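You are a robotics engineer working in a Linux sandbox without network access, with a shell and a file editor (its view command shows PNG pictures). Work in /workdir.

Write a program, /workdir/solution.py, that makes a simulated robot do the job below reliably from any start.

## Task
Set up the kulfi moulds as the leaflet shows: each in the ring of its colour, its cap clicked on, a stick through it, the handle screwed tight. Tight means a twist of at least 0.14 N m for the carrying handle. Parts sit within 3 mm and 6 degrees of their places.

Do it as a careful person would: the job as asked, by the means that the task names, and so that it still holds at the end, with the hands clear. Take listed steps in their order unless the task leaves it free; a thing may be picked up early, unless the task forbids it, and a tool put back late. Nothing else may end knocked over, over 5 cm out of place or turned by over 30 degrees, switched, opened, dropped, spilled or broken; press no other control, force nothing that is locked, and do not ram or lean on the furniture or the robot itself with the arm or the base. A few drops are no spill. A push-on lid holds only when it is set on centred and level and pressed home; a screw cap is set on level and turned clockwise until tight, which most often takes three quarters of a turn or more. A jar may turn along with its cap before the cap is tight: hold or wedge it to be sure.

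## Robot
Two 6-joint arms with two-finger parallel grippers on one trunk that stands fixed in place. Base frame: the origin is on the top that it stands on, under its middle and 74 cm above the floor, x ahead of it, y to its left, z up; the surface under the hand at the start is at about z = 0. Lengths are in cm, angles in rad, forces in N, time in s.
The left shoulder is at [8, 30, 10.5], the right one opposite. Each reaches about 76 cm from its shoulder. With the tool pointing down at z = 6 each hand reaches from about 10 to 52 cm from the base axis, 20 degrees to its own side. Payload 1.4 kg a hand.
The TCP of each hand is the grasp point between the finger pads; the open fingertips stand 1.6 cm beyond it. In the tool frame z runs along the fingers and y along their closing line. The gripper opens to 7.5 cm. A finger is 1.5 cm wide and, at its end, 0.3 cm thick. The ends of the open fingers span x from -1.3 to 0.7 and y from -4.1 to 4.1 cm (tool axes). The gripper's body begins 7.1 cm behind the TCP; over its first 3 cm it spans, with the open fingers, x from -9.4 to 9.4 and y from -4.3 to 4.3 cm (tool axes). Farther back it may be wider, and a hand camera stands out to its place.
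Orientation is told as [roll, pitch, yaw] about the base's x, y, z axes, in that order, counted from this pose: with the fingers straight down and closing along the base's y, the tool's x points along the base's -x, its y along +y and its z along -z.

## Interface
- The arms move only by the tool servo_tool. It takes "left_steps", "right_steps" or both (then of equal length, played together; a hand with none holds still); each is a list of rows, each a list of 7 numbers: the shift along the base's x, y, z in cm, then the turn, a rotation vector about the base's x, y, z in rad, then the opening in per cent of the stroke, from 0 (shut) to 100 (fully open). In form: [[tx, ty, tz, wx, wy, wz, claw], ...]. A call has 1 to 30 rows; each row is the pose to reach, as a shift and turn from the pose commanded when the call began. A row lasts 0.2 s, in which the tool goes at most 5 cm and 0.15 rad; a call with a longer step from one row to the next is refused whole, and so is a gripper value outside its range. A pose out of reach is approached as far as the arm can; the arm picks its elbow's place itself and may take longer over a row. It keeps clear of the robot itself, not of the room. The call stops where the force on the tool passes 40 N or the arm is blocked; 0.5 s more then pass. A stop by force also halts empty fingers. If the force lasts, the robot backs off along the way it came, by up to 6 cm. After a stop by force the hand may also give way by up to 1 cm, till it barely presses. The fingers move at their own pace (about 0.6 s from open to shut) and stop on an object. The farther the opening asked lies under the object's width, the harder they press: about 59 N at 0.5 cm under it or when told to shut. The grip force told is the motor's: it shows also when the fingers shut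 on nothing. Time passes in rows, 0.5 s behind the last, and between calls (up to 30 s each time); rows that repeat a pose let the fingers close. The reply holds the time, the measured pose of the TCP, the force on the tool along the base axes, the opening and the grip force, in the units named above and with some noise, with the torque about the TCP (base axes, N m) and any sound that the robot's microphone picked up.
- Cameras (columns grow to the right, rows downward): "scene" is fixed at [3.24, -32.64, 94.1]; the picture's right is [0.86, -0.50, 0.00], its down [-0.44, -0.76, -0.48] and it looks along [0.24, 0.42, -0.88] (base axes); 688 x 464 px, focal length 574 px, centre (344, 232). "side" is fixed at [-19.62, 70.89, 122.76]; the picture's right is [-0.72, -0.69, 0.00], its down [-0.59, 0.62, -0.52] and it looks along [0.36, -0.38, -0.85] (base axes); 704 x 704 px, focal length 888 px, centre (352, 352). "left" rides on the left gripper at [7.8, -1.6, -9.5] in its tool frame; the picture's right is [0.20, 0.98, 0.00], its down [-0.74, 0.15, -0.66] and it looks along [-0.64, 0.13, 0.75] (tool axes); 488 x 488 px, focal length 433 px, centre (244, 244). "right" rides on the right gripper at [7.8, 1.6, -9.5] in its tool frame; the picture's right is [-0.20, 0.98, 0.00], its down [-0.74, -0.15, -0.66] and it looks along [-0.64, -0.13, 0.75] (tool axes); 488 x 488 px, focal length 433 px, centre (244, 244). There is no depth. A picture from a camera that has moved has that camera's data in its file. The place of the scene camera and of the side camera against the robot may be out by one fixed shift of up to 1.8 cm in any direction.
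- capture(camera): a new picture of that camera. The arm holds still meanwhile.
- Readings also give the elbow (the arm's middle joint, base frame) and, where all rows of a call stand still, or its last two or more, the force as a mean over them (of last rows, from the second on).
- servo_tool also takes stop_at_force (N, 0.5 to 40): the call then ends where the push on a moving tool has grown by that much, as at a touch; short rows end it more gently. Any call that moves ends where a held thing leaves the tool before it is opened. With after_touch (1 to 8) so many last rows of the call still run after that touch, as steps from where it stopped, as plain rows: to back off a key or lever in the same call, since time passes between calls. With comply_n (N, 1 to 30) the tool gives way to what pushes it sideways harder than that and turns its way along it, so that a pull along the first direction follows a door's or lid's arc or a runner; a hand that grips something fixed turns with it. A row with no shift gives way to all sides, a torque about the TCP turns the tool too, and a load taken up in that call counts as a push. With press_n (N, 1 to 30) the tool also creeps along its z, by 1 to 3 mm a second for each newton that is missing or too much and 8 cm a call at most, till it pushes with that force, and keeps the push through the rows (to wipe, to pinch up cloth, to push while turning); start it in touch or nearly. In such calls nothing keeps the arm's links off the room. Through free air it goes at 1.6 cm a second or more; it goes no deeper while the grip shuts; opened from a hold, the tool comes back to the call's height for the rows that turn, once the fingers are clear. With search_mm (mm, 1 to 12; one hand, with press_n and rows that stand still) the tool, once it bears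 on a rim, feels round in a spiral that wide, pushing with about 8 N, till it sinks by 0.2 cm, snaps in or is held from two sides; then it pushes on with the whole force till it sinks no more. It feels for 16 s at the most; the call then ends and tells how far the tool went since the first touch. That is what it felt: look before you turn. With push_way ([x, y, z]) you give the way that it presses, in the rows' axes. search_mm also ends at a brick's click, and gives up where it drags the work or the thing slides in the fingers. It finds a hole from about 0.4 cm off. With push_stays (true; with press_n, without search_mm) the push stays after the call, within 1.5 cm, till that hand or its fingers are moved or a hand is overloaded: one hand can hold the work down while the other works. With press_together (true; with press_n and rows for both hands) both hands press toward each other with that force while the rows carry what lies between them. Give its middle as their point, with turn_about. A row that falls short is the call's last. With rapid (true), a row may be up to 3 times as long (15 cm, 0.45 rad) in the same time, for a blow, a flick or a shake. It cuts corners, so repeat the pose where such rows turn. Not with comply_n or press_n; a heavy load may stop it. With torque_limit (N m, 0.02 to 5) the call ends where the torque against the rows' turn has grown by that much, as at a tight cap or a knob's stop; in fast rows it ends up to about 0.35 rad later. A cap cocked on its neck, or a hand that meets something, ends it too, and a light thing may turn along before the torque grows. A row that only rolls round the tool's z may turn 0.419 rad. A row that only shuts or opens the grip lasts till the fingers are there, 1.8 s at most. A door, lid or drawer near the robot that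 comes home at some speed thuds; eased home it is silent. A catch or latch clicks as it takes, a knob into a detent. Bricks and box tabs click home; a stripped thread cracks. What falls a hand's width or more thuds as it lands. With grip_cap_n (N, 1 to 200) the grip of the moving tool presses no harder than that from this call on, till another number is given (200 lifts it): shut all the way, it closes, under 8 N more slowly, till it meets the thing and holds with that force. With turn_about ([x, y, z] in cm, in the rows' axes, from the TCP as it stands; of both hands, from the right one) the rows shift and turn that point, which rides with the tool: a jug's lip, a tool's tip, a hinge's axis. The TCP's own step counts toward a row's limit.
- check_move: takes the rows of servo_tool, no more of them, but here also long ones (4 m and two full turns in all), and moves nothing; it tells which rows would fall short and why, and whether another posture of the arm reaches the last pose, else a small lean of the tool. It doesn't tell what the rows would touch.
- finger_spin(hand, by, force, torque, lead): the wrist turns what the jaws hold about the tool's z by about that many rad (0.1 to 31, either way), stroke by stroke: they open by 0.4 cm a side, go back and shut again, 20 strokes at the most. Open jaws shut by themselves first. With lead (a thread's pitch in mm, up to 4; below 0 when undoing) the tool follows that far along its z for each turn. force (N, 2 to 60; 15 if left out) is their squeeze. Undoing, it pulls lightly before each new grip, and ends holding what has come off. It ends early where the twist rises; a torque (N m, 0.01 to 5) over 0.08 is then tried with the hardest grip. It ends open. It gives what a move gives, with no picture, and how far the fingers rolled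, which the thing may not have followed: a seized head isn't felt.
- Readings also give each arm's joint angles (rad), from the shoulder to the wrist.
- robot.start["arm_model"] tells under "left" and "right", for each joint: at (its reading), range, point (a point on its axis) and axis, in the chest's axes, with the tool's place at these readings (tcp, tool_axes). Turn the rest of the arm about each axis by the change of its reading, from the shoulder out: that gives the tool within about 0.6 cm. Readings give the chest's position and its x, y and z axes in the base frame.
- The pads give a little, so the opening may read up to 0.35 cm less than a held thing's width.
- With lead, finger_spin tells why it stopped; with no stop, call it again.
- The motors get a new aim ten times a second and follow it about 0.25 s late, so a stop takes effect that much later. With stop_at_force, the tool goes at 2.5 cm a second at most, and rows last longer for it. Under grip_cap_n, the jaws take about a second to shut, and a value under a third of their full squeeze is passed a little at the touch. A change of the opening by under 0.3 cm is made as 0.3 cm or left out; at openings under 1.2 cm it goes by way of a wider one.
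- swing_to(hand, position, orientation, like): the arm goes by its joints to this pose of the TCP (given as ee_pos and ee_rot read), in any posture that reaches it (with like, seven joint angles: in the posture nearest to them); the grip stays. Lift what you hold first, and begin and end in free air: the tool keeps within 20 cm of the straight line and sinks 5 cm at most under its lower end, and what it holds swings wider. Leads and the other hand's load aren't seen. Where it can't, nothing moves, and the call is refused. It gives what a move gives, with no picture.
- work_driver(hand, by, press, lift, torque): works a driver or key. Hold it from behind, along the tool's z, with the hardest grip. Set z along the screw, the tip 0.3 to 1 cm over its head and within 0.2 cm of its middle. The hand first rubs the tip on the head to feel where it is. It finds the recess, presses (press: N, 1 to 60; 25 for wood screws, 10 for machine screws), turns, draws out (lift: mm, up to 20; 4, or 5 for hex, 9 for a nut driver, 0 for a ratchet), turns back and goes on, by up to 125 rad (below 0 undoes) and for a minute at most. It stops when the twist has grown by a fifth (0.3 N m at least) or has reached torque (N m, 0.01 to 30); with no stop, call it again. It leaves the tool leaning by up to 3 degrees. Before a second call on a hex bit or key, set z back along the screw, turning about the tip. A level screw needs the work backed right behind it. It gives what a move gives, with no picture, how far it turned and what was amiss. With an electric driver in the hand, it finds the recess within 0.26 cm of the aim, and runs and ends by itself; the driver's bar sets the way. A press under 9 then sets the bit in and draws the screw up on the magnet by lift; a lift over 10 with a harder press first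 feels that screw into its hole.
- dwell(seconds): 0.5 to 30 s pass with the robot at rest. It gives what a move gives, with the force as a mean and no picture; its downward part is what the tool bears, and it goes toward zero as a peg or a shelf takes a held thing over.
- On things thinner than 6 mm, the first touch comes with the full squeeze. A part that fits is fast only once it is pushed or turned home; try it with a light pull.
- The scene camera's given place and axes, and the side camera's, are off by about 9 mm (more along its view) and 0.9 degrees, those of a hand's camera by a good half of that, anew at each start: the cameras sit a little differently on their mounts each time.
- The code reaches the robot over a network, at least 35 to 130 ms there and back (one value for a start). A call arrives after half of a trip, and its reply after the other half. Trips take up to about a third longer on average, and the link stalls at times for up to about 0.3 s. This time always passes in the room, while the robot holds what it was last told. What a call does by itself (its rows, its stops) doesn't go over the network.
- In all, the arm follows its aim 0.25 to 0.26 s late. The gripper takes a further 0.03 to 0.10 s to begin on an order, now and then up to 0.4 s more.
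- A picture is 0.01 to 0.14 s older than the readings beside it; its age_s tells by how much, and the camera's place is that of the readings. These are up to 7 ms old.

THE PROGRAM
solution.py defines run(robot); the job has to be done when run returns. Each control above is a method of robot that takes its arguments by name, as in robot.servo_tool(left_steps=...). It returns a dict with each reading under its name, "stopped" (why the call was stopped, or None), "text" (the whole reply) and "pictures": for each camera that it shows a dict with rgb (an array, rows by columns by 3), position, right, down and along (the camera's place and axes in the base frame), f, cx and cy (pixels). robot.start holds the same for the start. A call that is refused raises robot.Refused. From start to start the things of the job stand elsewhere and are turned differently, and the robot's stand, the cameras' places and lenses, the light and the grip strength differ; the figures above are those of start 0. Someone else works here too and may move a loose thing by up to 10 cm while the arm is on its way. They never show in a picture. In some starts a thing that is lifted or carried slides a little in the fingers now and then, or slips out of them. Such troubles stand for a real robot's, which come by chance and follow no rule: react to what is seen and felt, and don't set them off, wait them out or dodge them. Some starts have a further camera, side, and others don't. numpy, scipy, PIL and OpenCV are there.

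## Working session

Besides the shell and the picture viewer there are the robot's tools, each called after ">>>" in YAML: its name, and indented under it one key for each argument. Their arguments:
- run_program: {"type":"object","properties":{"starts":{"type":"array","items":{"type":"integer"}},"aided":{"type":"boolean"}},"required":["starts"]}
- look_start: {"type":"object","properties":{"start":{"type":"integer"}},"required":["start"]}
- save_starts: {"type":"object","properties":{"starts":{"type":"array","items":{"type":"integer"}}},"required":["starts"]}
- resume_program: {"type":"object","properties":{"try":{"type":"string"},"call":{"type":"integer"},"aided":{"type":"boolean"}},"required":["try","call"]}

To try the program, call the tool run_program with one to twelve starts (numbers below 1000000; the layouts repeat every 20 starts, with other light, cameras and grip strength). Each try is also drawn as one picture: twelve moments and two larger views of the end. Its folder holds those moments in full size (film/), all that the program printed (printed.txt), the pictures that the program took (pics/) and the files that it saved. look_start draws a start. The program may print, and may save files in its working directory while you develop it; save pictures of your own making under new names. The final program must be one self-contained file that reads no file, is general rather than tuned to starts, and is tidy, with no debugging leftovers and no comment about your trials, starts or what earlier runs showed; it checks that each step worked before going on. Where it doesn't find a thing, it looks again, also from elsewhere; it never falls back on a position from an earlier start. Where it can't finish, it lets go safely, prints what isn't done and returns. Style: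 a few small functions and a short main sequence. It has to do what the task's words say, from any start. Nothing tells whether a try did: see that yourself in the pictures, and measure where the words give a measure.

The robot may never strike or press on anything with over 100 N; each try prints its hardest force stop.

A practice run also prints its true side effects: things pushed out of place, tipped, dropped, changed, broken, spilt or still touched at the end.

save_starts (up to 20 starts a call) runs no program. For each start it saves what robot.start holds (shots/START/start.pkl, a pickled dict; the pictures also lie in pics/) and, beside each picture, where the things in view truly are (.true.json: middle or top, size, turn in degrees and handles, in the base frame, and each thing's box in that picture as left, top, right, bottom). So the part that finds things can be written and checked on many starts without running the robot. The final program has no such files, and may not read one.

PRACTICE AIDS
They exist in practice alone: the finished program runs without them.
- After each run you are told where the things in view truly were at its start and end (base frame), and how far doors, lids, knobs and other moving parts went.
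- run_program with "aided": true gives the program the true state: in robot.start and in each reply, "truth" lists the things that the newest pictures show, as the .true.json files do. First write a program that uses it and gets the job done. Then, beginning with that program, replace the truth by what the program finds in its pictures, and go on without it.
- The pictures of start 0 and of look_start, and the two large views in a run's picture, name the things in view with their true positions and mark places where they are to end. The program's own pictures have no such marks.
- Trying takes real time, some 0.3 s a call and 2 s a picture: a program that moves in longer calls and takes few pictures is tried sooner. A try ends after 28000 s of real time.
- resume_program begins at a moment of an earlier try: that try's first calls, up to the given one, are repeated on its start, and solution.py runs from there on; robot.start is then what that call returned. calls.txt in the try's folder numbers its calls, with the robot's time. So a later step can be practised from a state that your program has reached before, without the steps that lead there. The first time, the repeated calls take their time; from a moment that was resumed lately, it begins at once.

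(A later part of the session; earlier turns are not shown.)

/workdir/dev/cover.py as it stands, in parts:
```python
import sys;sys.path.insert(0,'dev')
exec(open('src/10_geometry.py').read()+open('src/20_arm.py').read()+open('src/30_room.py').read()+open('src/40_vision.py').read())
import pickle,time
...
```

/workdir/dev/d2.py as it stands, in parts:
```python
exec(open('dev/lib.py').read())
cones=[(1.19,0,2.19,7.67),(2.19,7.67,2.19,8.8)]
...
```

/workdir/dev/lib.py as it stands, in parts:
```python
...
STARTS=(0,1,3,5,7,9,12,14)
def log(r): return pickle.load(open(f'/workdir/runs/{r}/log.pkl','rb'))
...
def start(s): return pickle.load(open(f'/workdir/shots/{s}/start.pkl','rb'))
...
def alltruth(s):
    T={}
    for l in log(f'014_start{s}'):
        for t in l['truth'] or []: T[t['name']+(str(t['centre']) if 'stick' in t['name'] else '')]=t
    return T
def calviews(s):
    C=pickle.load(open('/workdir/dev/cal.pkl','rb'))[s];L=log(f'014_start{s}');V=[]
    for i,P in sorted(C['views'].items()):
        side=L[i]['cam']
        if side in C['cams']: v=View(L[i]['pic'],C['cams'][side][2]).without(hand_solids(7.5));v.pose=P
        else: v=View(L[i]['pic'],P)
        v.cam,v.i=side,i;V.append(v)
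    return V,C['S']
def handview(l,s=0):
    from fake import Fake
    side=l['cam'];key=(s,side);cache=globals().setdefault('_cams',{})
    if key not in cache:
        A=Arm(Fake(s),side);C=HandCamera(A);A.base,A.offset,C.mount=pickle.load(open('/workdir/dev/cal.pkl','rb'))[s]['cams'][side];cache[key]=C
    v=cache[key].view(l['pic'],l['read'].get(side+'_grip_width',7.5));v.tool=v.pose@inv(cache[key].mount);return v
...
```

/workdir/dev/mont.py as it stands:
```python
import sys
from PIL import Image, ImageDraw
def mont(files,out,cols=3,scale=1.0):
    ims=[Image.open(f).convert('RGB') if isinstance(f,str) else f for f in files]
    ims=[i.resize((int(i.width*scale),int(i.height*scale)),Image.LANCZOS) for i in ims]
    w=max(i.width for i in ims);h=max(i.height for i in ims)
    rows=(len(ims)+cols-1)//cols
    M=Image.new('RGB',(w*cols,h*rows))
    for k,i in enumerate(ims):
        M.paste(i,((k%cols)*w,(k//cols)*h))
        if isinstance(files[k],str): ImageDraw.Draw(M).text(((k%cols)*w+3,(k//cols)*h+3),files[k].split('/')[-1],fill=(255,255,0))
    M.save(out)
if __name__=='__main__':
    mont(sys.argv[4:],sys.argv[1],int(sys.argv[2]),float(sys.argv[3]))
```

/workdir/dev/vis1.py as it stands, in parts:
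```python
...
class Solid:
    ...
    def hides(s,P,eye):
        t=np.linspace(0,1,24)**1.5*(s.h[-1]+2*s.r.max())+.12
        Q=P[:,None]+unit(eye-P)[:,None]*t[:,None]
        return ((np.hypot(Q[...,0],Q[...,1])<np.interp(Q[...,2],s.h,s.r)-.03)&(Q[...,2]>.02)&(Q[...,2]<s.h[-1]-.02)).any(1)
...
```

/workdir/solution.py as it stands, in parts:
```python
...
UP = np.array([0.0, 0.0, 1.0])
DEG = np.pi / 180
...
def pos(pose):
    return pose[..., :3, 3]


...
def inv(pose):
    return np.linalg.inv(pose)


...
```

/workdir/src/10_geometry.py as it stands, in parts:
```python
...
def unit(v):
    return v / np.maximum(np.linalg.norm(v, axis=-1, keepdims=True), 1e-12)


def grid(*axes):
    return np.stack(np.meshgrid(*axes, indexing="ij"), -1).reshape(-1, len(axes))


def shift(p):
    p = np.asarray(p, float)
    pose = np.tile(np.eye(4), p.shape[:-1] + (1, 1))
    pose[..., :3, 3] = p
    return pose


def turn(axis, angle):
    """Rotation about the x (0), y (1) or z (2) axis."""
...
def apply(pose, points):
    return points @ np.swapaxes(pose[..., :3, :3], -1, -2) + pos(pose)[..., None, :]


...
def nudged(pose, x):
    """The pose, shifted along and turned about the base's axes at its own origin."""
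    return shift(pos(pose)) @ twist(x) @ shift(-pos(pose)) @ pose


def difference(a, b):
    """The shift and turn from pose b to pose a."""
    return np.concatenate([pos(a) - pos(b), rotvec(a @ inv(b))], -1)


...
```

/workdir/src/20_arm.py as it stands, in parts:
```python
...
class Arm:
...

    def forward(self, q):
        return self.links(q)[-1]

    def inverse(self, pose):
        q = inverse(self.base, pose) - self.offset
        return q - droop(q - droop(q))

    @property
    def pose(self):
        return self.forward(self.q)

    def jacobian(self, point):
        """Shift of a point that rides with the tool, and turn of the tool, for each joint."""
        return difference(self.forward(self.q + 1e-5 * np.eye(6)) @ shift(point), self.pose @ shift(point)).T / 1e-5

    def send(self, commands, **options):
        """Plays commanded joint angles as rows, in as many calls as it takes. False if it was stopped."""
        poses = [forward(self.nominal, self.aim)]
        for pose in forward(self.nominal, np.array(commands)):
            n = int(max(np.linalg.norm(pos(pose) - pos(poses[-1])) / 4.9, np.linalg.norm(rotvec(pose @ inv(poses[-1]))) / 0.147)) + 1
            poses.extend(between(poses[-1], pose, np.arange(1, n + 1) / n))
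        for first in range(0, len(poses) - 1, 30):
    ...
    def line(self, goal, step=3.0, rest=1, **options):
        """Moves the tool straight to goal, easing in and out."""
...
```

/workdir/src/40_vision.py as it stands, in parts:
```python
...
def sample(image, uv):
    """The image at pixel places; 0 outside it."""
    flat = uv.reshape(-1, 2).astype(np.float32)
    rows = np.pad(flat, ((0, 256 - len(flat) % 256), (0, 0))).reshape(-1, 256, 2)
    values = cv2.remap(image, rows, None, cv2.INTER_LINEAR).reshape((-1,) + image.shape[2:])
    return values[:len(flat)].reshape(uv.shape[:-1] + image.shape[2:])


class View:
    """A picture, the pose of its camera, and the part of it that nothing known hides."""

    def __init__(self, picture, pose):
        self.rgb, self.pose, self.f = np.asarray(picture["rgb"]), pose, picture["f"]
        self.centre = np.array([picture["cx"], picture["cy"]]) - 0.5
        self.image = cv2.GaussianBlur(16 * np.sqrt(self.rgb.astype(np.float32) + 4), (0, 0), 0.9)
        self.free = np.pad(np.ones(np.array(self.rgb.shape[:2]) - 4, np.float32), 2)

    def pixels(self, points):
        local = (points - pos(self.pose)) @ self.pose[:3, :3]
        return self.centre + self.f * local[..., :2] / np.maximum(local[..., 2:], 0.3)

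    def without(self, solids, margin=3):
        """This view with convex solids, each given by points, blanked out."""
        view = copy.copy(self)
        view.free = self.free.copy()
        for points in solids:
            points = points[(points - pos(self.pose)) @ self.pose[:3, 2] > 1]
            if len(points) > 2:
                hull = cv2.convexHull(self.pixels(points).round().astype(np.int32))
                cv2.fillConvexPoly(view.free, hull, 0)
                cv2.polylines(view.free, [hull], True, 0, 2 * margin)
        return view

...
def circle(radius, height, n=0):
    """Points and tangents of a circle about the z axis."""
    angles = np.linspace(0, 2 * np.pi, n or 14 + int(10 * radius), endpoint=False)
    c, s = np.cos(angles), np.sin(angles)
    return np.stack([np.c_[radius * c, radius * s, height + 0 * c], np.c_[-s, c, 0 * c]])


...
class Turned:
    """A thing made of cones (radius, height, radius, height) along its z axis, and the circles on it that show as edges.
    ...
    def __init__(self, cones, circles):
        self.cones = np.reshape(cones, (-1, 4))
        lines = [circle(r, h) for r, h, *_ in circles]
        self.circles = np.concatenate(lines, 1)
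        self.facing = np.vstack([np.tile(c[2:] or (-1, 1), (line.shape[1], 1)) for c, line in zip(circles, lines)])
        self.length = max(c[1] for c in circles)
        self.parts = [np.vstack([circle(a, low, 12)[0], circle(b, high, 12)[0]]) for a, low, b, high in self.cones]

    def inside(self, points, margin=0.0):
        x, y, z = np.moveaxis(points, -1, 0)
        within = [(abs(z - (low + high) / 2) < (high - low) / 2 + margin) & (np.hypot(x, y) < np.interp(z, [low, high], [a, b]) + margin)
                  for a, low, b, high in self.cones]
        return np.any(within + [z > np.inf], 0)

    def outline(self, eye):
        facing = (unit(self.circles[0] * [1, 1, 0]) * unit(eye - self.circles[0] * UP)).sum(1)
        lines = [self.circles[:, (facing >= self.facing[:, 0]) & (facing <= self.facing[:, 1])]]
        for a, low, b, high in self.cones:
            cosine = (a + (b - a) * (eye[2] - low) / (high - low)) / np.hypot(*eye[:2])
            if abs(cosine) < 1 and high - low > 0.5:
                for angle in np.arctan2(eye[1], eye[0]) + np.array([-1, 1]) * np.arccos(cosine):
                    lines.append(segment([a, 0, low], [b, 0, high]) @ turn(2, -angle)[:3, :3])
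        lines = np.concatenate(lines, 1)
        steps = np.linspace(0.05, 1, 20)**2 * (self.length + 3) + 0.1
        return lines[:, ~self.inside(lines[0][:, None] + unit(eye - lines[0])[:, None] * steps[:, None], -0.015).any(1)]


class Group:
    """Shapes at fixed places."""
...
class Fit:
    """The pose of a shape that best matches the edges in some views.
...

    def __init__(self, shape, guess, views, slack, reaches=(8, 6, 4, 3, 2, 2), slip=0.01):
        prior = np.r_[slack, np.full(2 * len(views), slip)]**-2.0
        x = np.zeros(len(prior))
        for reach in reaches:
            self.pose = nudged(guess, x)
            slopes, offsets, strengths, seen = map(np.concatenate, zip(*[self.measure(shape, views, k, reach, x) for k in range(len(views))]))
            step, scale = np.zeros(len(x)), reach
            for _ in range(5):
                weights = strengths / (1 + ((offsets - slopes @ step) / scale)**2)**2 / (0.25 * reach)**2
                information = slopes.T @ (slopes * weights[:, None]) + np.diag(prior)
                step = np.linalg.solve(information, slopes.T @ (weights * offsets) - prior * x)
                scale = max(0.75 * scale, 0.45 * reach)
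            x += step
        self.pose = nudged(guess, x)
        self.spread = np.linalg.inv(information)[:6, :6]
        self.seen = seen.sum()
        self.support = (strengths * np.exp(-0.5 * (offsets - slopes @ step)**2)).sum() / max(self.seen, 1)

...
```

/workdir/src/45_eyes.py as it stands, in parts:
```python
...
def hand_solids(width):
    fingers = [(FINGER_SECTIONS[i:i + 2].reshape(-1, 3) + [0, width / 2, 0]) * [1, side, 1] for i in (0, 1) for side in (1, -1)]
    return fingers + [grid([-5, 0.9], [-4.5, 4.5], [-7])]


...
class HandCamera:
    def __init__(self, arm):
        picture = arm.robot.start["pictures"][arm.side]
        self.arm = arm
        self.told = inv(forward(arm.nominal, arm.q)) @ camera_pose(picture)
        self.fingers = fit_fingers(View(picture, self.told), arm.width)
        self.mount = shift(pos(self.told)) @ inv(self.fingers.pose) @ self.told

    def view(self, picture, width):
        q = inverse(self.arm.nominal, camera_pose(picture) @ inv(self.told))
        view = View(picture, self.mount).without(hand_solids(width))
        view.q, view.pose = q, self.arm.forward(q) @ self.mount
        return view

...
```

View /workdir/v/m.png

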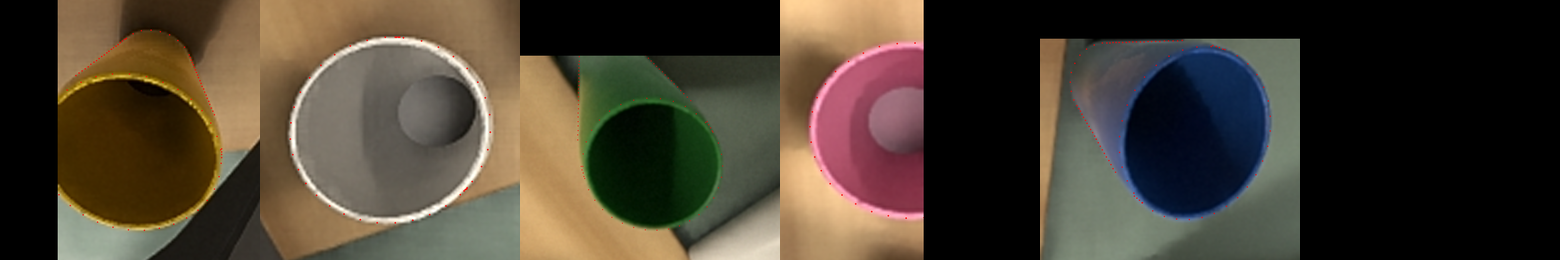

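```bash
cd /workdir && python3 - <<'EOF'
s=open('src/40_vision.py').read()
s=s.replace('''class View:
    """A picture, the pose of its camera, and the part of it that nothing known hides."""

    def __init__(self, picture, pose):''','''COLOURS = ["pink", "blue", "orange", "white", "yellow", "green"]     # the rings' order, counter-clockwise
SHADES = {  # lines in the plane of log(red / green) and log(blue / green), counted from the grey of the fingers
    "pink": [(0.12, 0.22), (0.5, 0.3), (0.8, 0.42), (0.6, 0.2)], "blue": [(-0.22, 0.38), (-0.9, 0.85)],
    "orange": [(0.36, -0.18), (0.55, -0.65), (0.75, -1.4), (1.1, -0.5)], "white": [(-0.06, 0.14), (0, 0), (0.07, -0.08)],
    "yellow": [(0, -0.55), (0.2, -0.9), (0.25, -2.2)], "green": [(-0.42, -0.28), (-1, -0.85), (-0.45, -0.7)],
    "wood": [(0.09, -0.17), (0.2, -0.32), (0.32, -0.45)], "table": [(-0.2, 0.04), (-0.145, 0), (-0.1, -0.12)], "red": [(0.4, 0), (1, 0)]}


def shade_table():
    cells = grid(np.arange(-125, 125), np.arange(-125, 125)) * 0.02
    gaps = np.array([np.min([np.linalg.norm(cells - p, axis=1) for a, b in zip(line, line[1:]) for p in np.linspace(a, b, 12)], 0) for line in SHADES.values()])
    odds = np.exp((gaps.min(0) - gaps) / 0.025)
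    return dict(zip(SHADES, (odds / odds.sum(0)).astype(np.float32).reshape(-1, 250, 250)))


SHADE_TABLE = shade_table()


def chroma(rgb):
    logs = np.log(rgb + np.float32(10))
    return logs[..., ::2] - logs[..., 1:2]


class View:
    """A picture, the pose of its camera, and the part of it that nothing known hides."""

    def __init__(self, picture, pose, grey=0):''')
s=s.replace('''        self.image = cv2.GaussianBlur(16 * np.sqrt(self.rgb.astype(np.float32) + 4), (0, 0), 0.9)
''','''        self.image = cv2.GaussianBlur(5 * (self.rgb + np.float32(4))**0.7, (0, 0), 0.85)
        self.grey, self.tints = grey, {}
''')
s=s.replace('''    def without(self''','''    def tint(self, name):
        """How well each pixel matches one of the SHADES, or "black"."""
        if not self.tints:
            smooth = cv2.blur(self.rgb.astype(np.float32), (3, 3))
            cells = tuple(np.moveaxis(np.clip((chroma(smooth) - self.grey) / 0.02 + 125.5, 0, 249).astype(int), -1, 0))
            self.tints.update({shade: table[cells] for shade, table in SHADE_TABLE.items()})
            light = np.clip(smooth.max(2) / np.percentile(smooth[::8, ::8, 1], 75) * 8 - 2.6, 0, 1)
            self.tints["black"] = (1 - light) * (self.tints["white"] + 0.5 * self.tints["wood"])
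            self.tints["white"] *= light
        return self.tints[name]

    def tinted(self, *names):
        """This view with nothing in it but the match to some shades."""
        view = copy.copy(self)
        view.image = 60 * cv2.GaussianBlur(sum(self.tint(name) for name in names), (0, 0), 1.5)[..., None]
        return view

    def without(self''')
open('src/40_vision.py','w').write(s)
s=open('src/45_eyes.py').read()
s=s.replace('''        self.mount = shift(pos(self.told)) @ inv(self.fingers.pose) @ self.told

''','''        self.mount = shift(pos(self.told)) @ inv(self.fingers.pose) @ self.told
        fingers = View(picture, self.mount).without(hand_solids(arm.width), 0)
        self.grey = np.median(chroma(fingers.rgb[fingers.free == 0]), 0)

''').replace('view = View(picture, self.mount).without(hand_solids(width))','view = View(picture, self.mount, self.grey).without(hand_solids(width))')
open('src/45_eyes.py','w').write(s)
s=open('src/40_vision.py').read()
s=s.replace('True, 0, 2 * margin)','True, 0, 2 * margin + 1)')
open('src/40_vision.py','w').write(s)
s=open('dev/lib.py').read()
s=s.replace("if side in C['cams']: v=View(L[i]['pic'],C['cams'][side][2]).without(hand_solids(7.5));v.pose=P\n        else: v=View(L[i]['pic'],P)","if side in C['cams']: v=handview(L[i],s)\n        else: v=View(L[i]['pic'],P);v.grey=table_grey(v)")
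open('dev/lib.py','w').write(s)
EOF
cat >> src/45_eyes.py <<'EOF'


def table_grey(view):
    """The chroma of a neutral grey in a fixed camera, judged by the green table."""
    uv = view.pixels(grid(np.arange(5, 50), np.arange(-30, 60), [0]))
    shades = chroma(sample(view.rgb, uv)[sample(view.free, uv) > 0.9])
    return np.median(shades[shades[:, 0] < np.percentile(shades[:, 0], 30)], 0) + [0.15, 0]
EOF
cat > dev/col3.py <<'EOF'
exec(open('dev/lib.py').read())
cols=dict(pink=(255,100,200),blue=(60,120,255),orange=(255,120,0),white=(255,255,255),yellow=(255,255,0),green=(0,255,0),wood=(130,100,60),table=(50,80,70),red=(200,0,0),black=(90,0,160))
out=[]
for s,ids in((0,(0,3,6)),(7,(18,4,21)),(5,(22,6)),(12,(3,))):
    V,S=calviews(s)
    for v in V:
        if v.i in ids:
            out.append(Image.fromarray(v.rgb));out.append(Image.fromarray((sum(v.tint(k)[...,None]*np.array(c) for k,c in cols.items())*v.free[...,None]).clip(0,255).astype(np.uint8)))
mont([o.resize((488,488)) for o in out],'v/m.png',6,.55)
EOF
time python3 dev/col3.py
```

```text
real	0m1.849s
user	0m1.836s
sys	0m0.188s
```

View /workdir/v/m.png

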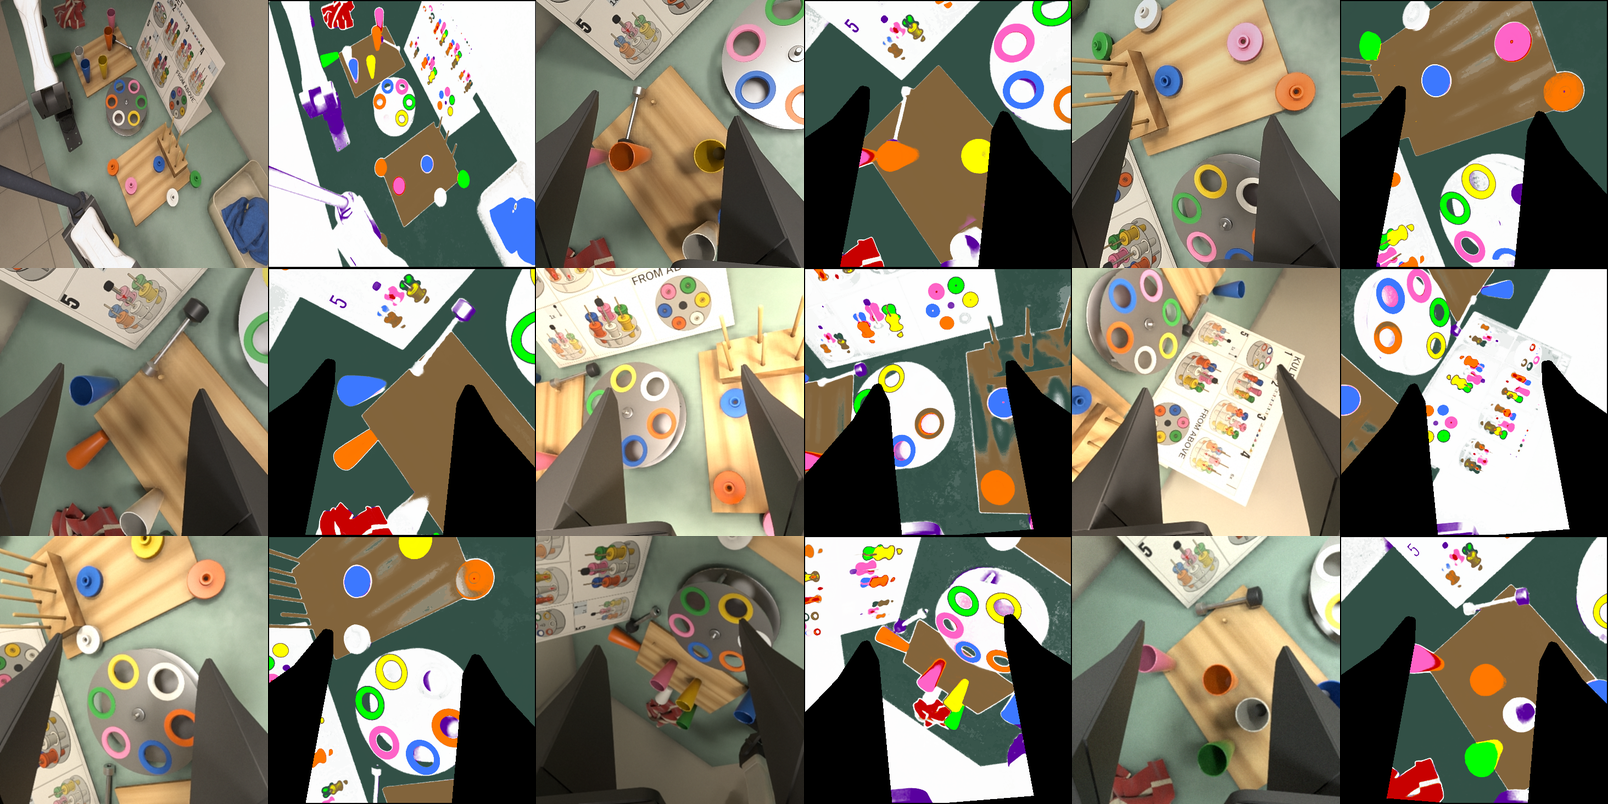

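```bash
cd /workdir && python3 - <<'EOF'
s=open('src/40_vision.py').read()
a=s.index("            light = np.clip(smooth");b=s.index("        return self.tints[name]")
s=s[:a]+'''            glare = self.tints["table"] * (smooth[..., 0] > 240) * (smooth[..., 2] < 235)
            self.tints["table"], self.tints["wood"] = self.tints["table"] - glare, self.tints["wood"] + glare
'''+s[b:]
s=s.replace('"""How well each pixel matches one of the SHADES, or "black"."""','"""How well each pixel matches one of the SHADES; white takes in all greys."""')
s=s.replace('"red": [(0.4, 0), (1, 0)]','"red": [(0.72, -0.03), (1.1, -0.03)]').replace('(0.8, 0.42), (0.6, 0.2)]','(0.8, 0.42), (0.55, 0.1)]')
open('src/40_vision.py','w').write(s)
EOF
cat > src/50_things.py <<'EOF'


# ---------------------------------------------------------------- the things of the job

MOULD = Turned([(1.19, 0, 2.19, 7.67), (2.19, 7.67, 2.19, 8.8)], [(1.19, 0), (2.19, 8.8), (2.045, 8.8)])
CAP = Turned([(2.52, 0, 2.52, 1.01), (0.84, 1, 0.84, 1.89)], [(2.52, 0), (2.52, 1.01), (0.84, 1.03), (0.84, 1.89), (0.55, 1.89)])
STICK = Turned([(0.3, 0, 0.3, 13.5)], [(0.3, 0), (0.3, 13.5)])
HANDLE = Turned([(0.95, 0, 0.95, 1.4), (0.95, 1.4, 0.35, 1.9), (0.35, 1.9, 0.35, 10.5), (0.5, 10.5, 1.5, 11.1), (1.5, 11.1, 1.5, 13)],
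                [(0.95, 0), (0.95, 1.4), (1.5, 11.1), (1.5, 13)])
RING = Turned([], [(2.74, 5, -1, 0.12), (2.74, 4.9, 0.12, 1), (1.96, 5, 0.4, 1), (1.82, 4.6, -1, 0.1)])
PLATE = Turned([], [(10, 4.85, -1, 0.2)])
RING_PLACES = pos(turn(2, np.arange(6) * 60 * DEG) @ shift([7, 0, 0]))
STAND = Group([RING] * 6 + [PLATE], [*RING_PLACES, (0, 0, 0)])


def leaning(tilt, height, headings):
    """Poses of a thing that leans by tilt toward each of so many headings, with its foot at that height."""
    return list(shift(height * UP) @ turn(2, np.arange(headings) * 2 * np.pi / headings) @ turn(1, tilt * DEG))


RESTS = {MOULD: leaning(0, 0.45, 1) + leaning(83, 1.6, 20) + leaning(28, 0.8, 8), CAP: leaning(0, 0.45, 1), HANDLE: leaning(87.5, 1.4, 36)}


# ---------------------------------------------------------------- finding things

class Overhead:
    """What some views show of a part of the table, as maps at chosen heights."""

    CELL = 0.5

    def __init__(self, views, low, high):
        axes = [np.arange(a, b, self.CELL) for a, b in zip(low, high)]
        self.views, self.places = views, grid(*axes, [0]).reshape(len(axes[0]), -1, 3)
        self.layers, self.maps = {}, {}

    def map(self, shade, z):
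        """The weighted votes for a shade, and the weights."""
        if z not in self.layers:
            points = self.places + z * UP
            self.layers[z] = [(view, uv, sample(view.free, uv) * (view.f / 13 / np.linalg.norm(points - pos(view.pose), axis=-1)).clip(0, 1.3)**2)
                              for view in self.views for uv in [view.pixels(points).astype(np.float32)]]
        if (shade, z) not in self.maps:
            self.maps[shade, z] = sum(np.dstack([sample(view.tint(shade), uv) * weight, weight]) for view, uv, weight in self.layers[z]).astype(np.float32)
        return self.maps[shade, z]

    def share(self, shade, cuts):
        """For each place, the share of the shade under masks, given as (height, mask), that are centred on it."""
        votes = sum(cv2.filter2D(self.map(shade, z), -1, mask.astype(np.float32), borderType=cv2.BORDER_CONSTANT) for z, mask in cuts)
        return votes[..., 0] / (votes[..., 1] + 0.12 * sum(mask.sum() for _, mask in cuts))

    def window(self, radius):
        steps = np.arange(-round(radius / self.CELL), round(radius / self.CELL) + 1) * self.CELL
        return grid(steps, steps, [0]).reshape(len(steps), -1, 3)

    def likely(self, shape, shade, rests, count, allowed):
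        """The poses at which the shade best fills the shape and not its surroundings."""
        rests = [shift(-pos(rest @ shift(shape.length / 2 * UP)) * [1, 1, 0]) @ rest for rest in rests]
        scores, window = [], self.window(shape.length / 2 + 3)
        for rest in rests:
            heights = np.unique(np.round(2 * apply(rest, np.outer([0.25, 0.55, 0.9], shape.length * UP))[:, 2]) / 2)
            cuts = [(z, apply(inv(rest), window + z * UP)) for z in (heights if np.ptp(heights) > 2 else heights[len(heights) // 2:][:1])]
            inner = self.share(shade, [(z, shape.inside(points)) for z, points in cuts])
            scores.append(inner - 0.8 * self.share(shade, [(z, shape.inside(points, 1.6) & ~shape.inside(points, 0.5)) for z, points in cuts]))
        scores, poses = np.array(scores) * allowed(self.places), []
        alike = abs(np.array(rests)[:, :3, 2] @ np.array(rests)[:, :3, 2].T + 1) > 1.85
        while len(poses) < count and scores.max() > 0.15:
            k, i, j = np.unravel_index(scores.argmax(), scores.shape)
            poses.append(shift(self.places[i, j]) @ rests[k])
            scores[alike[k], max(i - 6, 0):i + 7, max(j - 6, 0):j + 7] = 0
            scores[:, max(i - 6, 0):i + 7, max(j - 6, 0):j + 7] *= 0.75
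        return poses


def filling(view, shape, shade, pose):
    """How much of the shape is in sight, and how much of that has the shade."""
    points = np.vstack([0.75 * part + 0.25 * part.mean(0) for part in shape.parts] + [np.outer(np.linspace(0.1, 0.9, 20), shape.length * UP)])
    uv = view.pixels(apply(pose, points))
    free = sample(view.free, uv)
    return free.mean(), (sample(view.tint(shade), uv) * free).sum() / (free.sum() + 1)


def refine(shape, shade, guess, views, slack=(1.5, 1.5, 0.5, 0.2, 0.2, 0.2)):
    """Fits a thing of one shade in the views that show it best; its merit says how well it fits."""
    worth = [np.prod(filling(view, shape, shade, guess)) * view.f / np.linalg.norm(pos(guess) - pos(view.pose)) for view in views]
    views = [views[k] for k in np.argsort(worth)[::-1][:4] if worth[k] >= 0.3 * max(worth)]
    scale, slip = max(views[0].f / np.linalg.norm(pos(guess) - pos(views[0].pose)) / 13, 1), 1.5 if len(views) > 1 else 0.01
    rough = Fit(shape, guess, [view.tinted(shade) for view in views], slack, np.round(scale * np.array([12, 9, 6, 5, 4])), slip)
    fit = Fit(shape, guess, views, slack, (5, 4, 3, 2, 2), slip, rough.pose)
    fit.merit = fit.support * np.mean([filling(view, shape, shade, fit.pose)[1] for view in views]) * fit.seen / (fit.seen + 20)
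    return fit


def find(shape, shade, overhead, allowed, count=4):
    """The best fit of a loose thing in the overhead's part of the table, or None."""
    fits = [refine(shape, shade, pose, overhead.views) for pose in overhead.likely(shape, shade, RESTS[shape], count, allowed)]
    return sorted(fits, key=lambda fit: -fit.merit)
EOF
python3 - <<'EOF'
s=open('/workdir/src/40_vision.py').read()
s=s.replace('''reaches=(8, 6, 4, 3, 2, 2), slip=0.01):''','''reaches=(8, 6, 4, 3, 2, 2), slip=0.01, start=None):''').replace('''        x = np.zeros(len(prior))
        for reach''','''        x = np.r_[difference(guess if start is None else start, guess), np.zeros(2 * len(views))]
        for reach''')
open('/workdir/src/40_vision.py','w').write(s)
EOF
cat > dev/s1.py <<'EOF'
exec(open('dev/lib.py').read())
FOUND={}
for s in STARTS:
    V,S=calviews(s);T=alltruth(s);t0=time.time();O=Overhead(V,(-4,S[1,3]-48),(62,S[1,3]+55))
    allowed=lambda p:np.linalg.norm(p-pos(S),axis=-1)>10
    for shape,name in((MOULD,' kulfi mould'),(CAP,' mould cap'),(HANDLE,'handle')):
        line=f'{s:2d} '
        for c in COLOURS if shape is not HANDLE else ['white']:
            F=find(shape,c,O,allowed,8 if c=='white' else 3);t=T.get(c+name)
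            if not F: line+=f'{c[0]} NONE | ';continue
            f=F[0];m=pos(f.pose@shift(shape.length/2*UP));tilt=np.arccos(f.pose[2,2])/DEG;FOUND[s,c,name]=f.pose
            other=max([g.merit for g in F if np.linalg.norm(pos(g.pose)-pos(f.pose))>1.5]+[0])
            line+=f"{c[0]} {f.merit:.2f}/{other:.2f} "+(f"e{np.linalg.norm((m-t['centre'])[:2]):.1f},{m[2]-t['centre'][2]:+.1f},{tilt-t['tilt']:+.0f} | " if t else f'{m.round(0).astype(int)[:2]}{tilt:.0f} | ')
        print(line)
    print('   t',round(time.time()-t0,1))
pickle.dump(FOUND,open('/tmp/found.pkl','wb'))
EOF
time python3 dev/s1.py
```

```text
 0 p 0.67/0.28 e0.3,-0.5,+1 | b 0.70/0.22 e2.2,-1.6,+3 | o 0.71/0.23 e0.3,-0.6,+0 | w 0.56/0.44 e0.5,-0.1,+5 | y 0.65/0.23 e0.1,-0.2,+0 | g 0.69/0.36 e0.3,-1.0,+0 | 
 0 p 0.65/0.27 e0.2,-1.1,+17 | b 0.80/0.21 [36 -4]0 | o 0.56/0.28 [18  5]7 | w 0.67/0.38 [ 35 -15]18 | y 0.37/0.26 e0.1,+0.2,+11 | g 0.66/0.27 e0.3,-0.0,-1 | 
 0 w 0.32/0.30 [48 41]79 | 
   t 4.2
 1 p 0.64/0.22 e0.4,-0.1,+0 | b 0.81/0.29 e0.2,-0.1,-0 | o 0.71/0.26 e0.2,-0.5,+1 | w 0.60/0.34 e0.1,-0.0,+0 | y 0.66/0.29 e0.2,-0.5,+0 | g 0.72/0.18 e1.1,-0.7,+2 | 
 1 p 0.36/0.25 e74.3,+0.7,+43 | b 0.82/0.26 [ 31 -43]0 | o 0.58/0.28 [ 23 -36]14 | w 0.77/0.34 [ 31 -36]1 | y 0.63/0.20 e0.2,-0.4,+1 | g 0.62/0.31 e0.1,+0.5,-1 | 
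 1 w 0.23/0.21 [ 27 -34]94 | 
   t 3.7
 3 p 0.71/0.25 e0.2,+0.1,+1 | b 0.51/0.23 e0.6,-0.7,+7 | o 0.71/0.17 e0.4,-0.7,+0 | w 0.56/0.45 e0.5,-0.0,+2 | y 0.69/0.23 e0.2,-0.2,+0 | g 0.62/0.23 e0.3,-0.7,-0 | 
 3 p 0.79/0.26 e0.3,-0.1,+1 | b 0.78/0.28 [25 -8]0 | o 0.73/0.27 [17  0]1 | w 0.56/0.36 [29  0]15 | y 0.74/0.37 e0.2,-0.5,-2 | g 0.69/0.26 e0.1,+0.2,+1 | 
 3 w 0.32/0.23 [31 28]91 | 
   t 3.8
 5 p 0.65/0.19 e0.1,+0.0,+0 | b 0.73/0.37 e1.2,-1.3,+2 | o 0.80/0.18 e0.7,-0.8,-2 | w 0.79/0.32 e0.1,+0.0,-0 | y 0.68/0.25 e0.5,-0.8,+1 | g 0.64/0.29 e0.2,-0.5,+0 | 
 5 p 0.57/0.18 e0.8,-1.7,+21 | b 0.79/0.24 [ 35 -13]0 | o 0.56/0.24 [18 -4]8 | w 0.54/0.24 [40 -4]9 | y 0.60/0.21 e0.2,-0.1,+15 | g 0.76/0.24 e0.2,-0.3,-1 | 
 5 w 0.46/0.18 [48 26]86 | 
   t 3.6
 7 p 0.72/0.25 e0.5,-0.8,+3 | b 0.51/0.24 e0.7,-0.6,+5 | o 0.77/0.15 e0.5,-0.3,+3 | w 0.70/0.50 e0.2,+0.5,+1 | y 0.65/0.21 e1.0,-0.8,+2 | g 0.80/0.25 e0.4,-0.1,+0 | 
 7 p 0.63/0.26 e0.2,-0.8,-2 | b 0.64/0.27 [30 -4]11 | o 0.24/0.24 [38 60]13 | w 0.46/0.35 [ 37 -21]30 | y 0.55/0.29 e0.2,-0.6,-7 | g 0.72/0.27 e0.1,-0.2,-1 | 
 7 w 0.39/0.29 [41 32]94 | 
   t 3.7
 9 p 0.69/0.28 e0.3,-0.8,+1 | b 0.66/0.23 e0.5,-0.9,+1 | o 0.66/0.24 e0.4,-0.7,+1 | w 0.49/0.44 e0.2,+0.3,+0 | y 0.54/0.30 e0.9,-0.7,+4 | g 0.71/0.22 e2.7,-1.5,+1 | 
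 9 p 0.63/0.23 e0.2,-1.0,+5 | b 0.63/0.28 e0.4,+0.0,+12 | o 0.60/0.27 [15  5]10 | w 0.58/0.40 [ 36 -16]15 | y 0.65/0.29 e0.2,-1.0,+19 | g 0.77/0.15 e0.2,-0.0,+0 | 
 9 w 0.28/0.27 [-1  0]95 | 
   t 3.7
12 p 0.58/0.31 e1.0,-0.2,+1 | b 0.69/0.32 e0.7,-0.9,+2 | o 0.61/0.22 e0.5,-0.5,+0 | w 0.57/0.46 e0.5,+0.0,+2 | y 0.75/0.48 e1.0,-1.0,+2 | g 0.49/0.27 e1.0,-1.0,+2 | 
12 p 0.55/0.21 e0.5,-1.3,+21 | b 0.72/0.24 [ 30 -10]0 | o 0.58/0.30 [17  0]3 | w 0.52/0.24 [31 -3]1 | y 0.57/0.25 e0.3,-0.4,+15 | g 0.59/0.19 e0.4,-0.0,+13 | 
12 w 0.26/0.23 [48 32]87 | 
   t 3.7
14 p 0.73/0.26 e0.2,-0.4,-1 | b 0.61/0.23 e0.2,-0.5,+0 | o 0.70/0.31 e0.3,-0.6,+0 | w 0.72/0.50 e0.2,-0.0,+0 | y 0.78/0.24 e0.4,-0.7,+1 | g 0.64/0.28 e0.1,-0.3,+0 | 
14 p 0.61/0.26 e1.2,-1.6,+24 | b 0.72/0.27 [24 -4]0 | o 0.54/0.27 [ 23 -20]12 | w 0.47/0.27 [34 -5]22 | y 0.56/0.33 e0.1,-0.2,+20 | g 0.51/0.35 e0.6,-0.9,+21 | 
14 w 0.38/0.21 [38 29]95 | 
   t 3.5
real	0m32.208s
user	0m31.827s
sys	0m0.572s
```

```bash
cd /workdir && python3 - <<'EOF'
s=open('src/40_vision.py').read()
s=s.replace('''    def inside(self, points, margin=0.0):''','''    @property
    def silhouette(self):
        shape = copy.copy(self)
        shape.sight = np.r_[self.sight, -self.sight]
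        return shape

    def inside(self, points, margin=0.0):''')
s=s.replace('''        self.parts = [np''','''        self.sight = np.linspace(0.05, 1, 20)**2 * (self.length + 3) + 0.1
        self.parts = [np''')
s=s.replace('''        steps = np.linspace(0.05, 1, 20)**2 * (self.length + 3) + 0.1
''','').replace("unit(eye - lines[0])[:, None] * steps[:, None]","unit(eye - lines[0])[:, None] * self.sight[:, None]")
open('src/40_vision.py','w').write(s)
s=open('src/50_things.py').read()
a=s.index('def refine(');
s=s[:a]+'''def refine(shape, shade, guess, views, nudges=((0,) * 6,), slack=(1.5, 1.5, 0.1, 0.05, 0.05, 0.2)):
    """Fits a thing of one shade in the views that show it best, trying some nudges of the guess. Its merit says how well it fits."""
    scales = [view.f / np.linalg.norm(pos(guess) - pos(view.pose)) for view in views]
    worth = [np.prod(filling(view, shape, shade, guess)) * scale for view, scale in zip(views, scales)]
    best = [k for k in np.argsort(worth)[::-1][:4] if worth[k] >= 0.3 * max(worth)]
    views, slip, fits = [views[k] for k in best], 1.5 if len(best) > 1 else 0.01, []
    tinted, reaches = [view.tinted(shade) for view in views], np.round(max(scales[best[0]] / 13, 1) * np.array([12, 8, 5, 4]))
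    for nudge in nudges:
        rough = Fit(shape.silhouette, nudged(guess, nudge), tinted, np.multiply(slack, [1, 1, 0.1, 0.2, 0.2, 1]), reaches, slip)
        fit = Fit(shape, nudged(guess, nudge), views, slack, (4, 3, 3, 2, 2), slip, rough.x)
        fit.merit = fit.support * np.mean([filling(view, shape, shade, fit.pose)[1] for view in views]) * fit.seen / (fit.seen + 20)
        fits.append(fit)
    return max(fits, key=lambda fit: fit.merit)


def find(shape, shade, overhead, allowed, count=4):
    """The best fit of a loose thing in the overhead's part of the table, or None."""
    levels = np.outer([-0.45, 0.45], np.eye(6)[2])
    tilts = np.pad(circle(0.25 if shape is CAP else 0.1, 0, 6)[0], ((0, 0), (3, 0)))
    fits = [(refine(shape, shade, pose, overhead.views, levels), pose) for pose in overhead.likely(shape, shade, RESTS[shape], count, allowed)]
    fits.sort(key=lambda pair: -pair[0].merit)
    fits = [max(fit, refine(shape, shade, pose, overhead.views, tilts), key=lambda f: f.merit + 0.03 * (f is fit)) for fit, pose in fits[:2]]
    return sorted(fits, key=lambda fit: -fit.merit)
'''
open('src/50_things.py','w').write(s)
s=open('src/40_vision.py').read()
s=s.replace("        x = np.r_[difference(guess if start is None else start, guess), np.zeros(2 * len(views))]\n","        x = self.x = np.zeros(len(prior)) if start is None else start.copy()\n")
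open('src/40_vision.py','w').write(s)
EOF
time python3 dev/s1.py
```

```text
 0 p 0.68/0.21 e0.2,-0.2,+0 | b 0.69/0.17 e2.1,-1.3,+3 | o 0.71/0.22 e0.3,-0.8,+1 | w 0.63/0.45 e0.0,-0.1,+0 | y 0.65/0.27 e0.1,-0.0,+0 | g 0.70/0.29 e0.3,-0.4,+0 | 
 0 p 0.72/0.28 e0.1,-0.3,+1 | b 0.80/0.20 [36 -4]0 | o 0.64/0.29 [18  5]16 | w 0.67/0.44 [ 35 -15]18 | y 0.43/0.17 e0.2,+0.6,+1 | g 0.66/0.28 e0.3,+0.2,-1 | 
 0 w 0.29/0.29 [49 40]90 | 
   t 9.8
 1 p 0.65/0.17 e0.4,-0.1,+0 | b 0.81/0.26 e0.2,-0.1,-0 | o 0.72/0.30 e0.3,-0.6,+1 | w 0.61/0.38 e0.1,+0.1,+0 | y 0.65/0.27 e0.1,-0.2,+0 | g 0.72/0.16 e1.0,-0.4,+1 | 
 1 p 0.27/0.27 e78.4,+1.1,+3 | b 0.82/0.22 [ 31 -43]0 | o 0.72/0.19 [ 23 -36]0 | w 0.77/0.41 [ 31 -36]1 | y 0.70/0.22 e0.0,-0.5,+1 | g 0.71/0.42 e0.3,+0.3,-1 | 
 1 w 0.23/0.23 [ 27 -34]91 | 
   t 9.2
 3 p 0.72/0.00 e0.2,+0.1,+1 | b 0.55/0.22 e0.1,-0.2,+1 | o 0.71/0.19 e0.4,-0.8,+0 | w 0.55/0.47 e0.1,-0.7,+3 | y 0.68/0.26 e0.2,-0.5,+0 | g 0.63/0.24 e0.2,-0.5,+0 | 
 3 p 0.80/0.26 e0.3,-0.0,+1 | b 0.78/0.31 [25 -8]0 | o 0.74/0.24 [17  0]1 | w 0.68/0.41 [29  0]1 | y 0.82/0.41 e0.2,+0.1,-2 | g 0.71/0.29 e0.1,-0.3,+1 | 
 3 w 0.31/0.23 [30 28]85 | 
   t 9.4
 5 p 0.65/0.22 e0.1,+0.0,+0 | b 0.70/0.37 e0.5,-0.3,+1 | o 0.79/0.00 e0.6,-0.5,-1 | w 0.79/0.36 e0.1,+0.0,-0 | y 0.69/0.26 e0.2,+0.1,+1 | g 0.63/0.28 e0.2,-0.4,+0 | 
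 5 p 0.73/0.27 e0.3,-0.0,+1 | b 0.79/0.22 [ 35 -13]0 | o 0.68/0.21 [17 -4]15 | w 0.69/0.23 [39 -4]1 | y 0.77/0.29 e0.1,-0.4,+1 | g 0.75/0.27 e0.3,-0.7,-1 | 
 5 w 0.46/0.17 [49 26]90 | 
   t 9.3
 7 p 0.72/0.25 e0.5,-0.9,+3 | b 0.55/0.21 e0.5,-0.4,+3 | o 0.79/0.00 e0.5,-0.1,-0 | w 0.70/0.50 e0.1,+0.2,+0 | y 0.66/0.24 e1.0,-0.8,+2 | g 0.80/0.25 e0.4,-0.1,+0 | 
 7 p 0.77/0.29 e0.3,-0.3,-1 | b 0.78/0.23 [30 -3]0 | o 0.23/0.20 [38 60]2 | w 0.55/0.38 [ 37 -21]14 | y 0.67/0.30 e0.3,-0.0,-1 | g 0.76/0.27 e0.1,-0.3,+0 | 
 7 w 0.40/0.32 [41 32]88 | 
   t 10.6
 9 p 0.69/0.28 e0.1,-0.2,+1 | b 0.58/0.21 e0.8,-0.4,+10 | o 0.66/0.22 e0.4,-0.8,+1 | w 0.49/0.46 e0.2,+0.1,+0 | y 0.53/0.33 e0.2,+0.1,+0 | g 0.73/0.22 e2.3,-1.1,+1 | 
 9 p 0.78/0.24 e0.2,-0.1,-0 | b 0.82/0.21 e0.2,+0.0,+0 | o 0.81/0.26 [15  4]1 | w 0.72/0.40 [ 36 -16]16 | y 0.75/0.23 e0.6,-0.0,+0 | g 0.77/0.17 e0.2,-0.0,+0 | 
 9 w 0.33/0.28 [36 58]83 | 
   t 10.8
12 p 0.59/0.45 e1.0,-0.1,+1 | b 0.69/0.34 e0.7,-0.9,+2 | o 0.61/0.16 e0.5,-0.7,+0 | w 0.58/0.48 e0.5,+0.2,+1 | y 0.74/0.41 e0.7,-0.5,+1 | g 0.52/0.21 e0.8,-0.3,+1 | 
12 p 0.72/0.26 e0.8,+0.0,+1 | b 0.77/0.22 [ 30 -10]0 | o 0.68/0.23 [16  0]12 | w 0.54/0.26 [31 -3]1 | y 0.72/0.23 e0.5,+0.0,+1 | g 0.77/0.28 e0.3,+0.0,+0 | 
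12 w 0.37/0.28 [51  5]93 | 
   t 10.5
14 p 0.74/0.27 e0.1,-0.3,-1 | b 0.61/0.24 e0.1,-0.3,+0 | o 0.70/0.24 e0.3,-0.7,+0 | w 0.73/0.49 e0.2,-0.0,+0 | y 0.77/0.25 e0.3,-0.4,+1 | g 0.64/0.26 e0.1,-0.1,+0 | 
14 p 0.79/0.24 e0.1,-0.0,+1 | b 0.77/0.26 [24 -4]1 | o 0.78/0.24 [ 23 -21]1 | w 0.73/0.34 [33 -5]1 | y 0.72/0.34 e0.1,-0.1,+0 | g 0.71/0.33 e0.2,-0.2,+1 | 
14 w 0.36/0.22 [38 29]90 | 
   t 10.8
real	1m22.936s
user	1m22.562s
sys	0m0.564s
```

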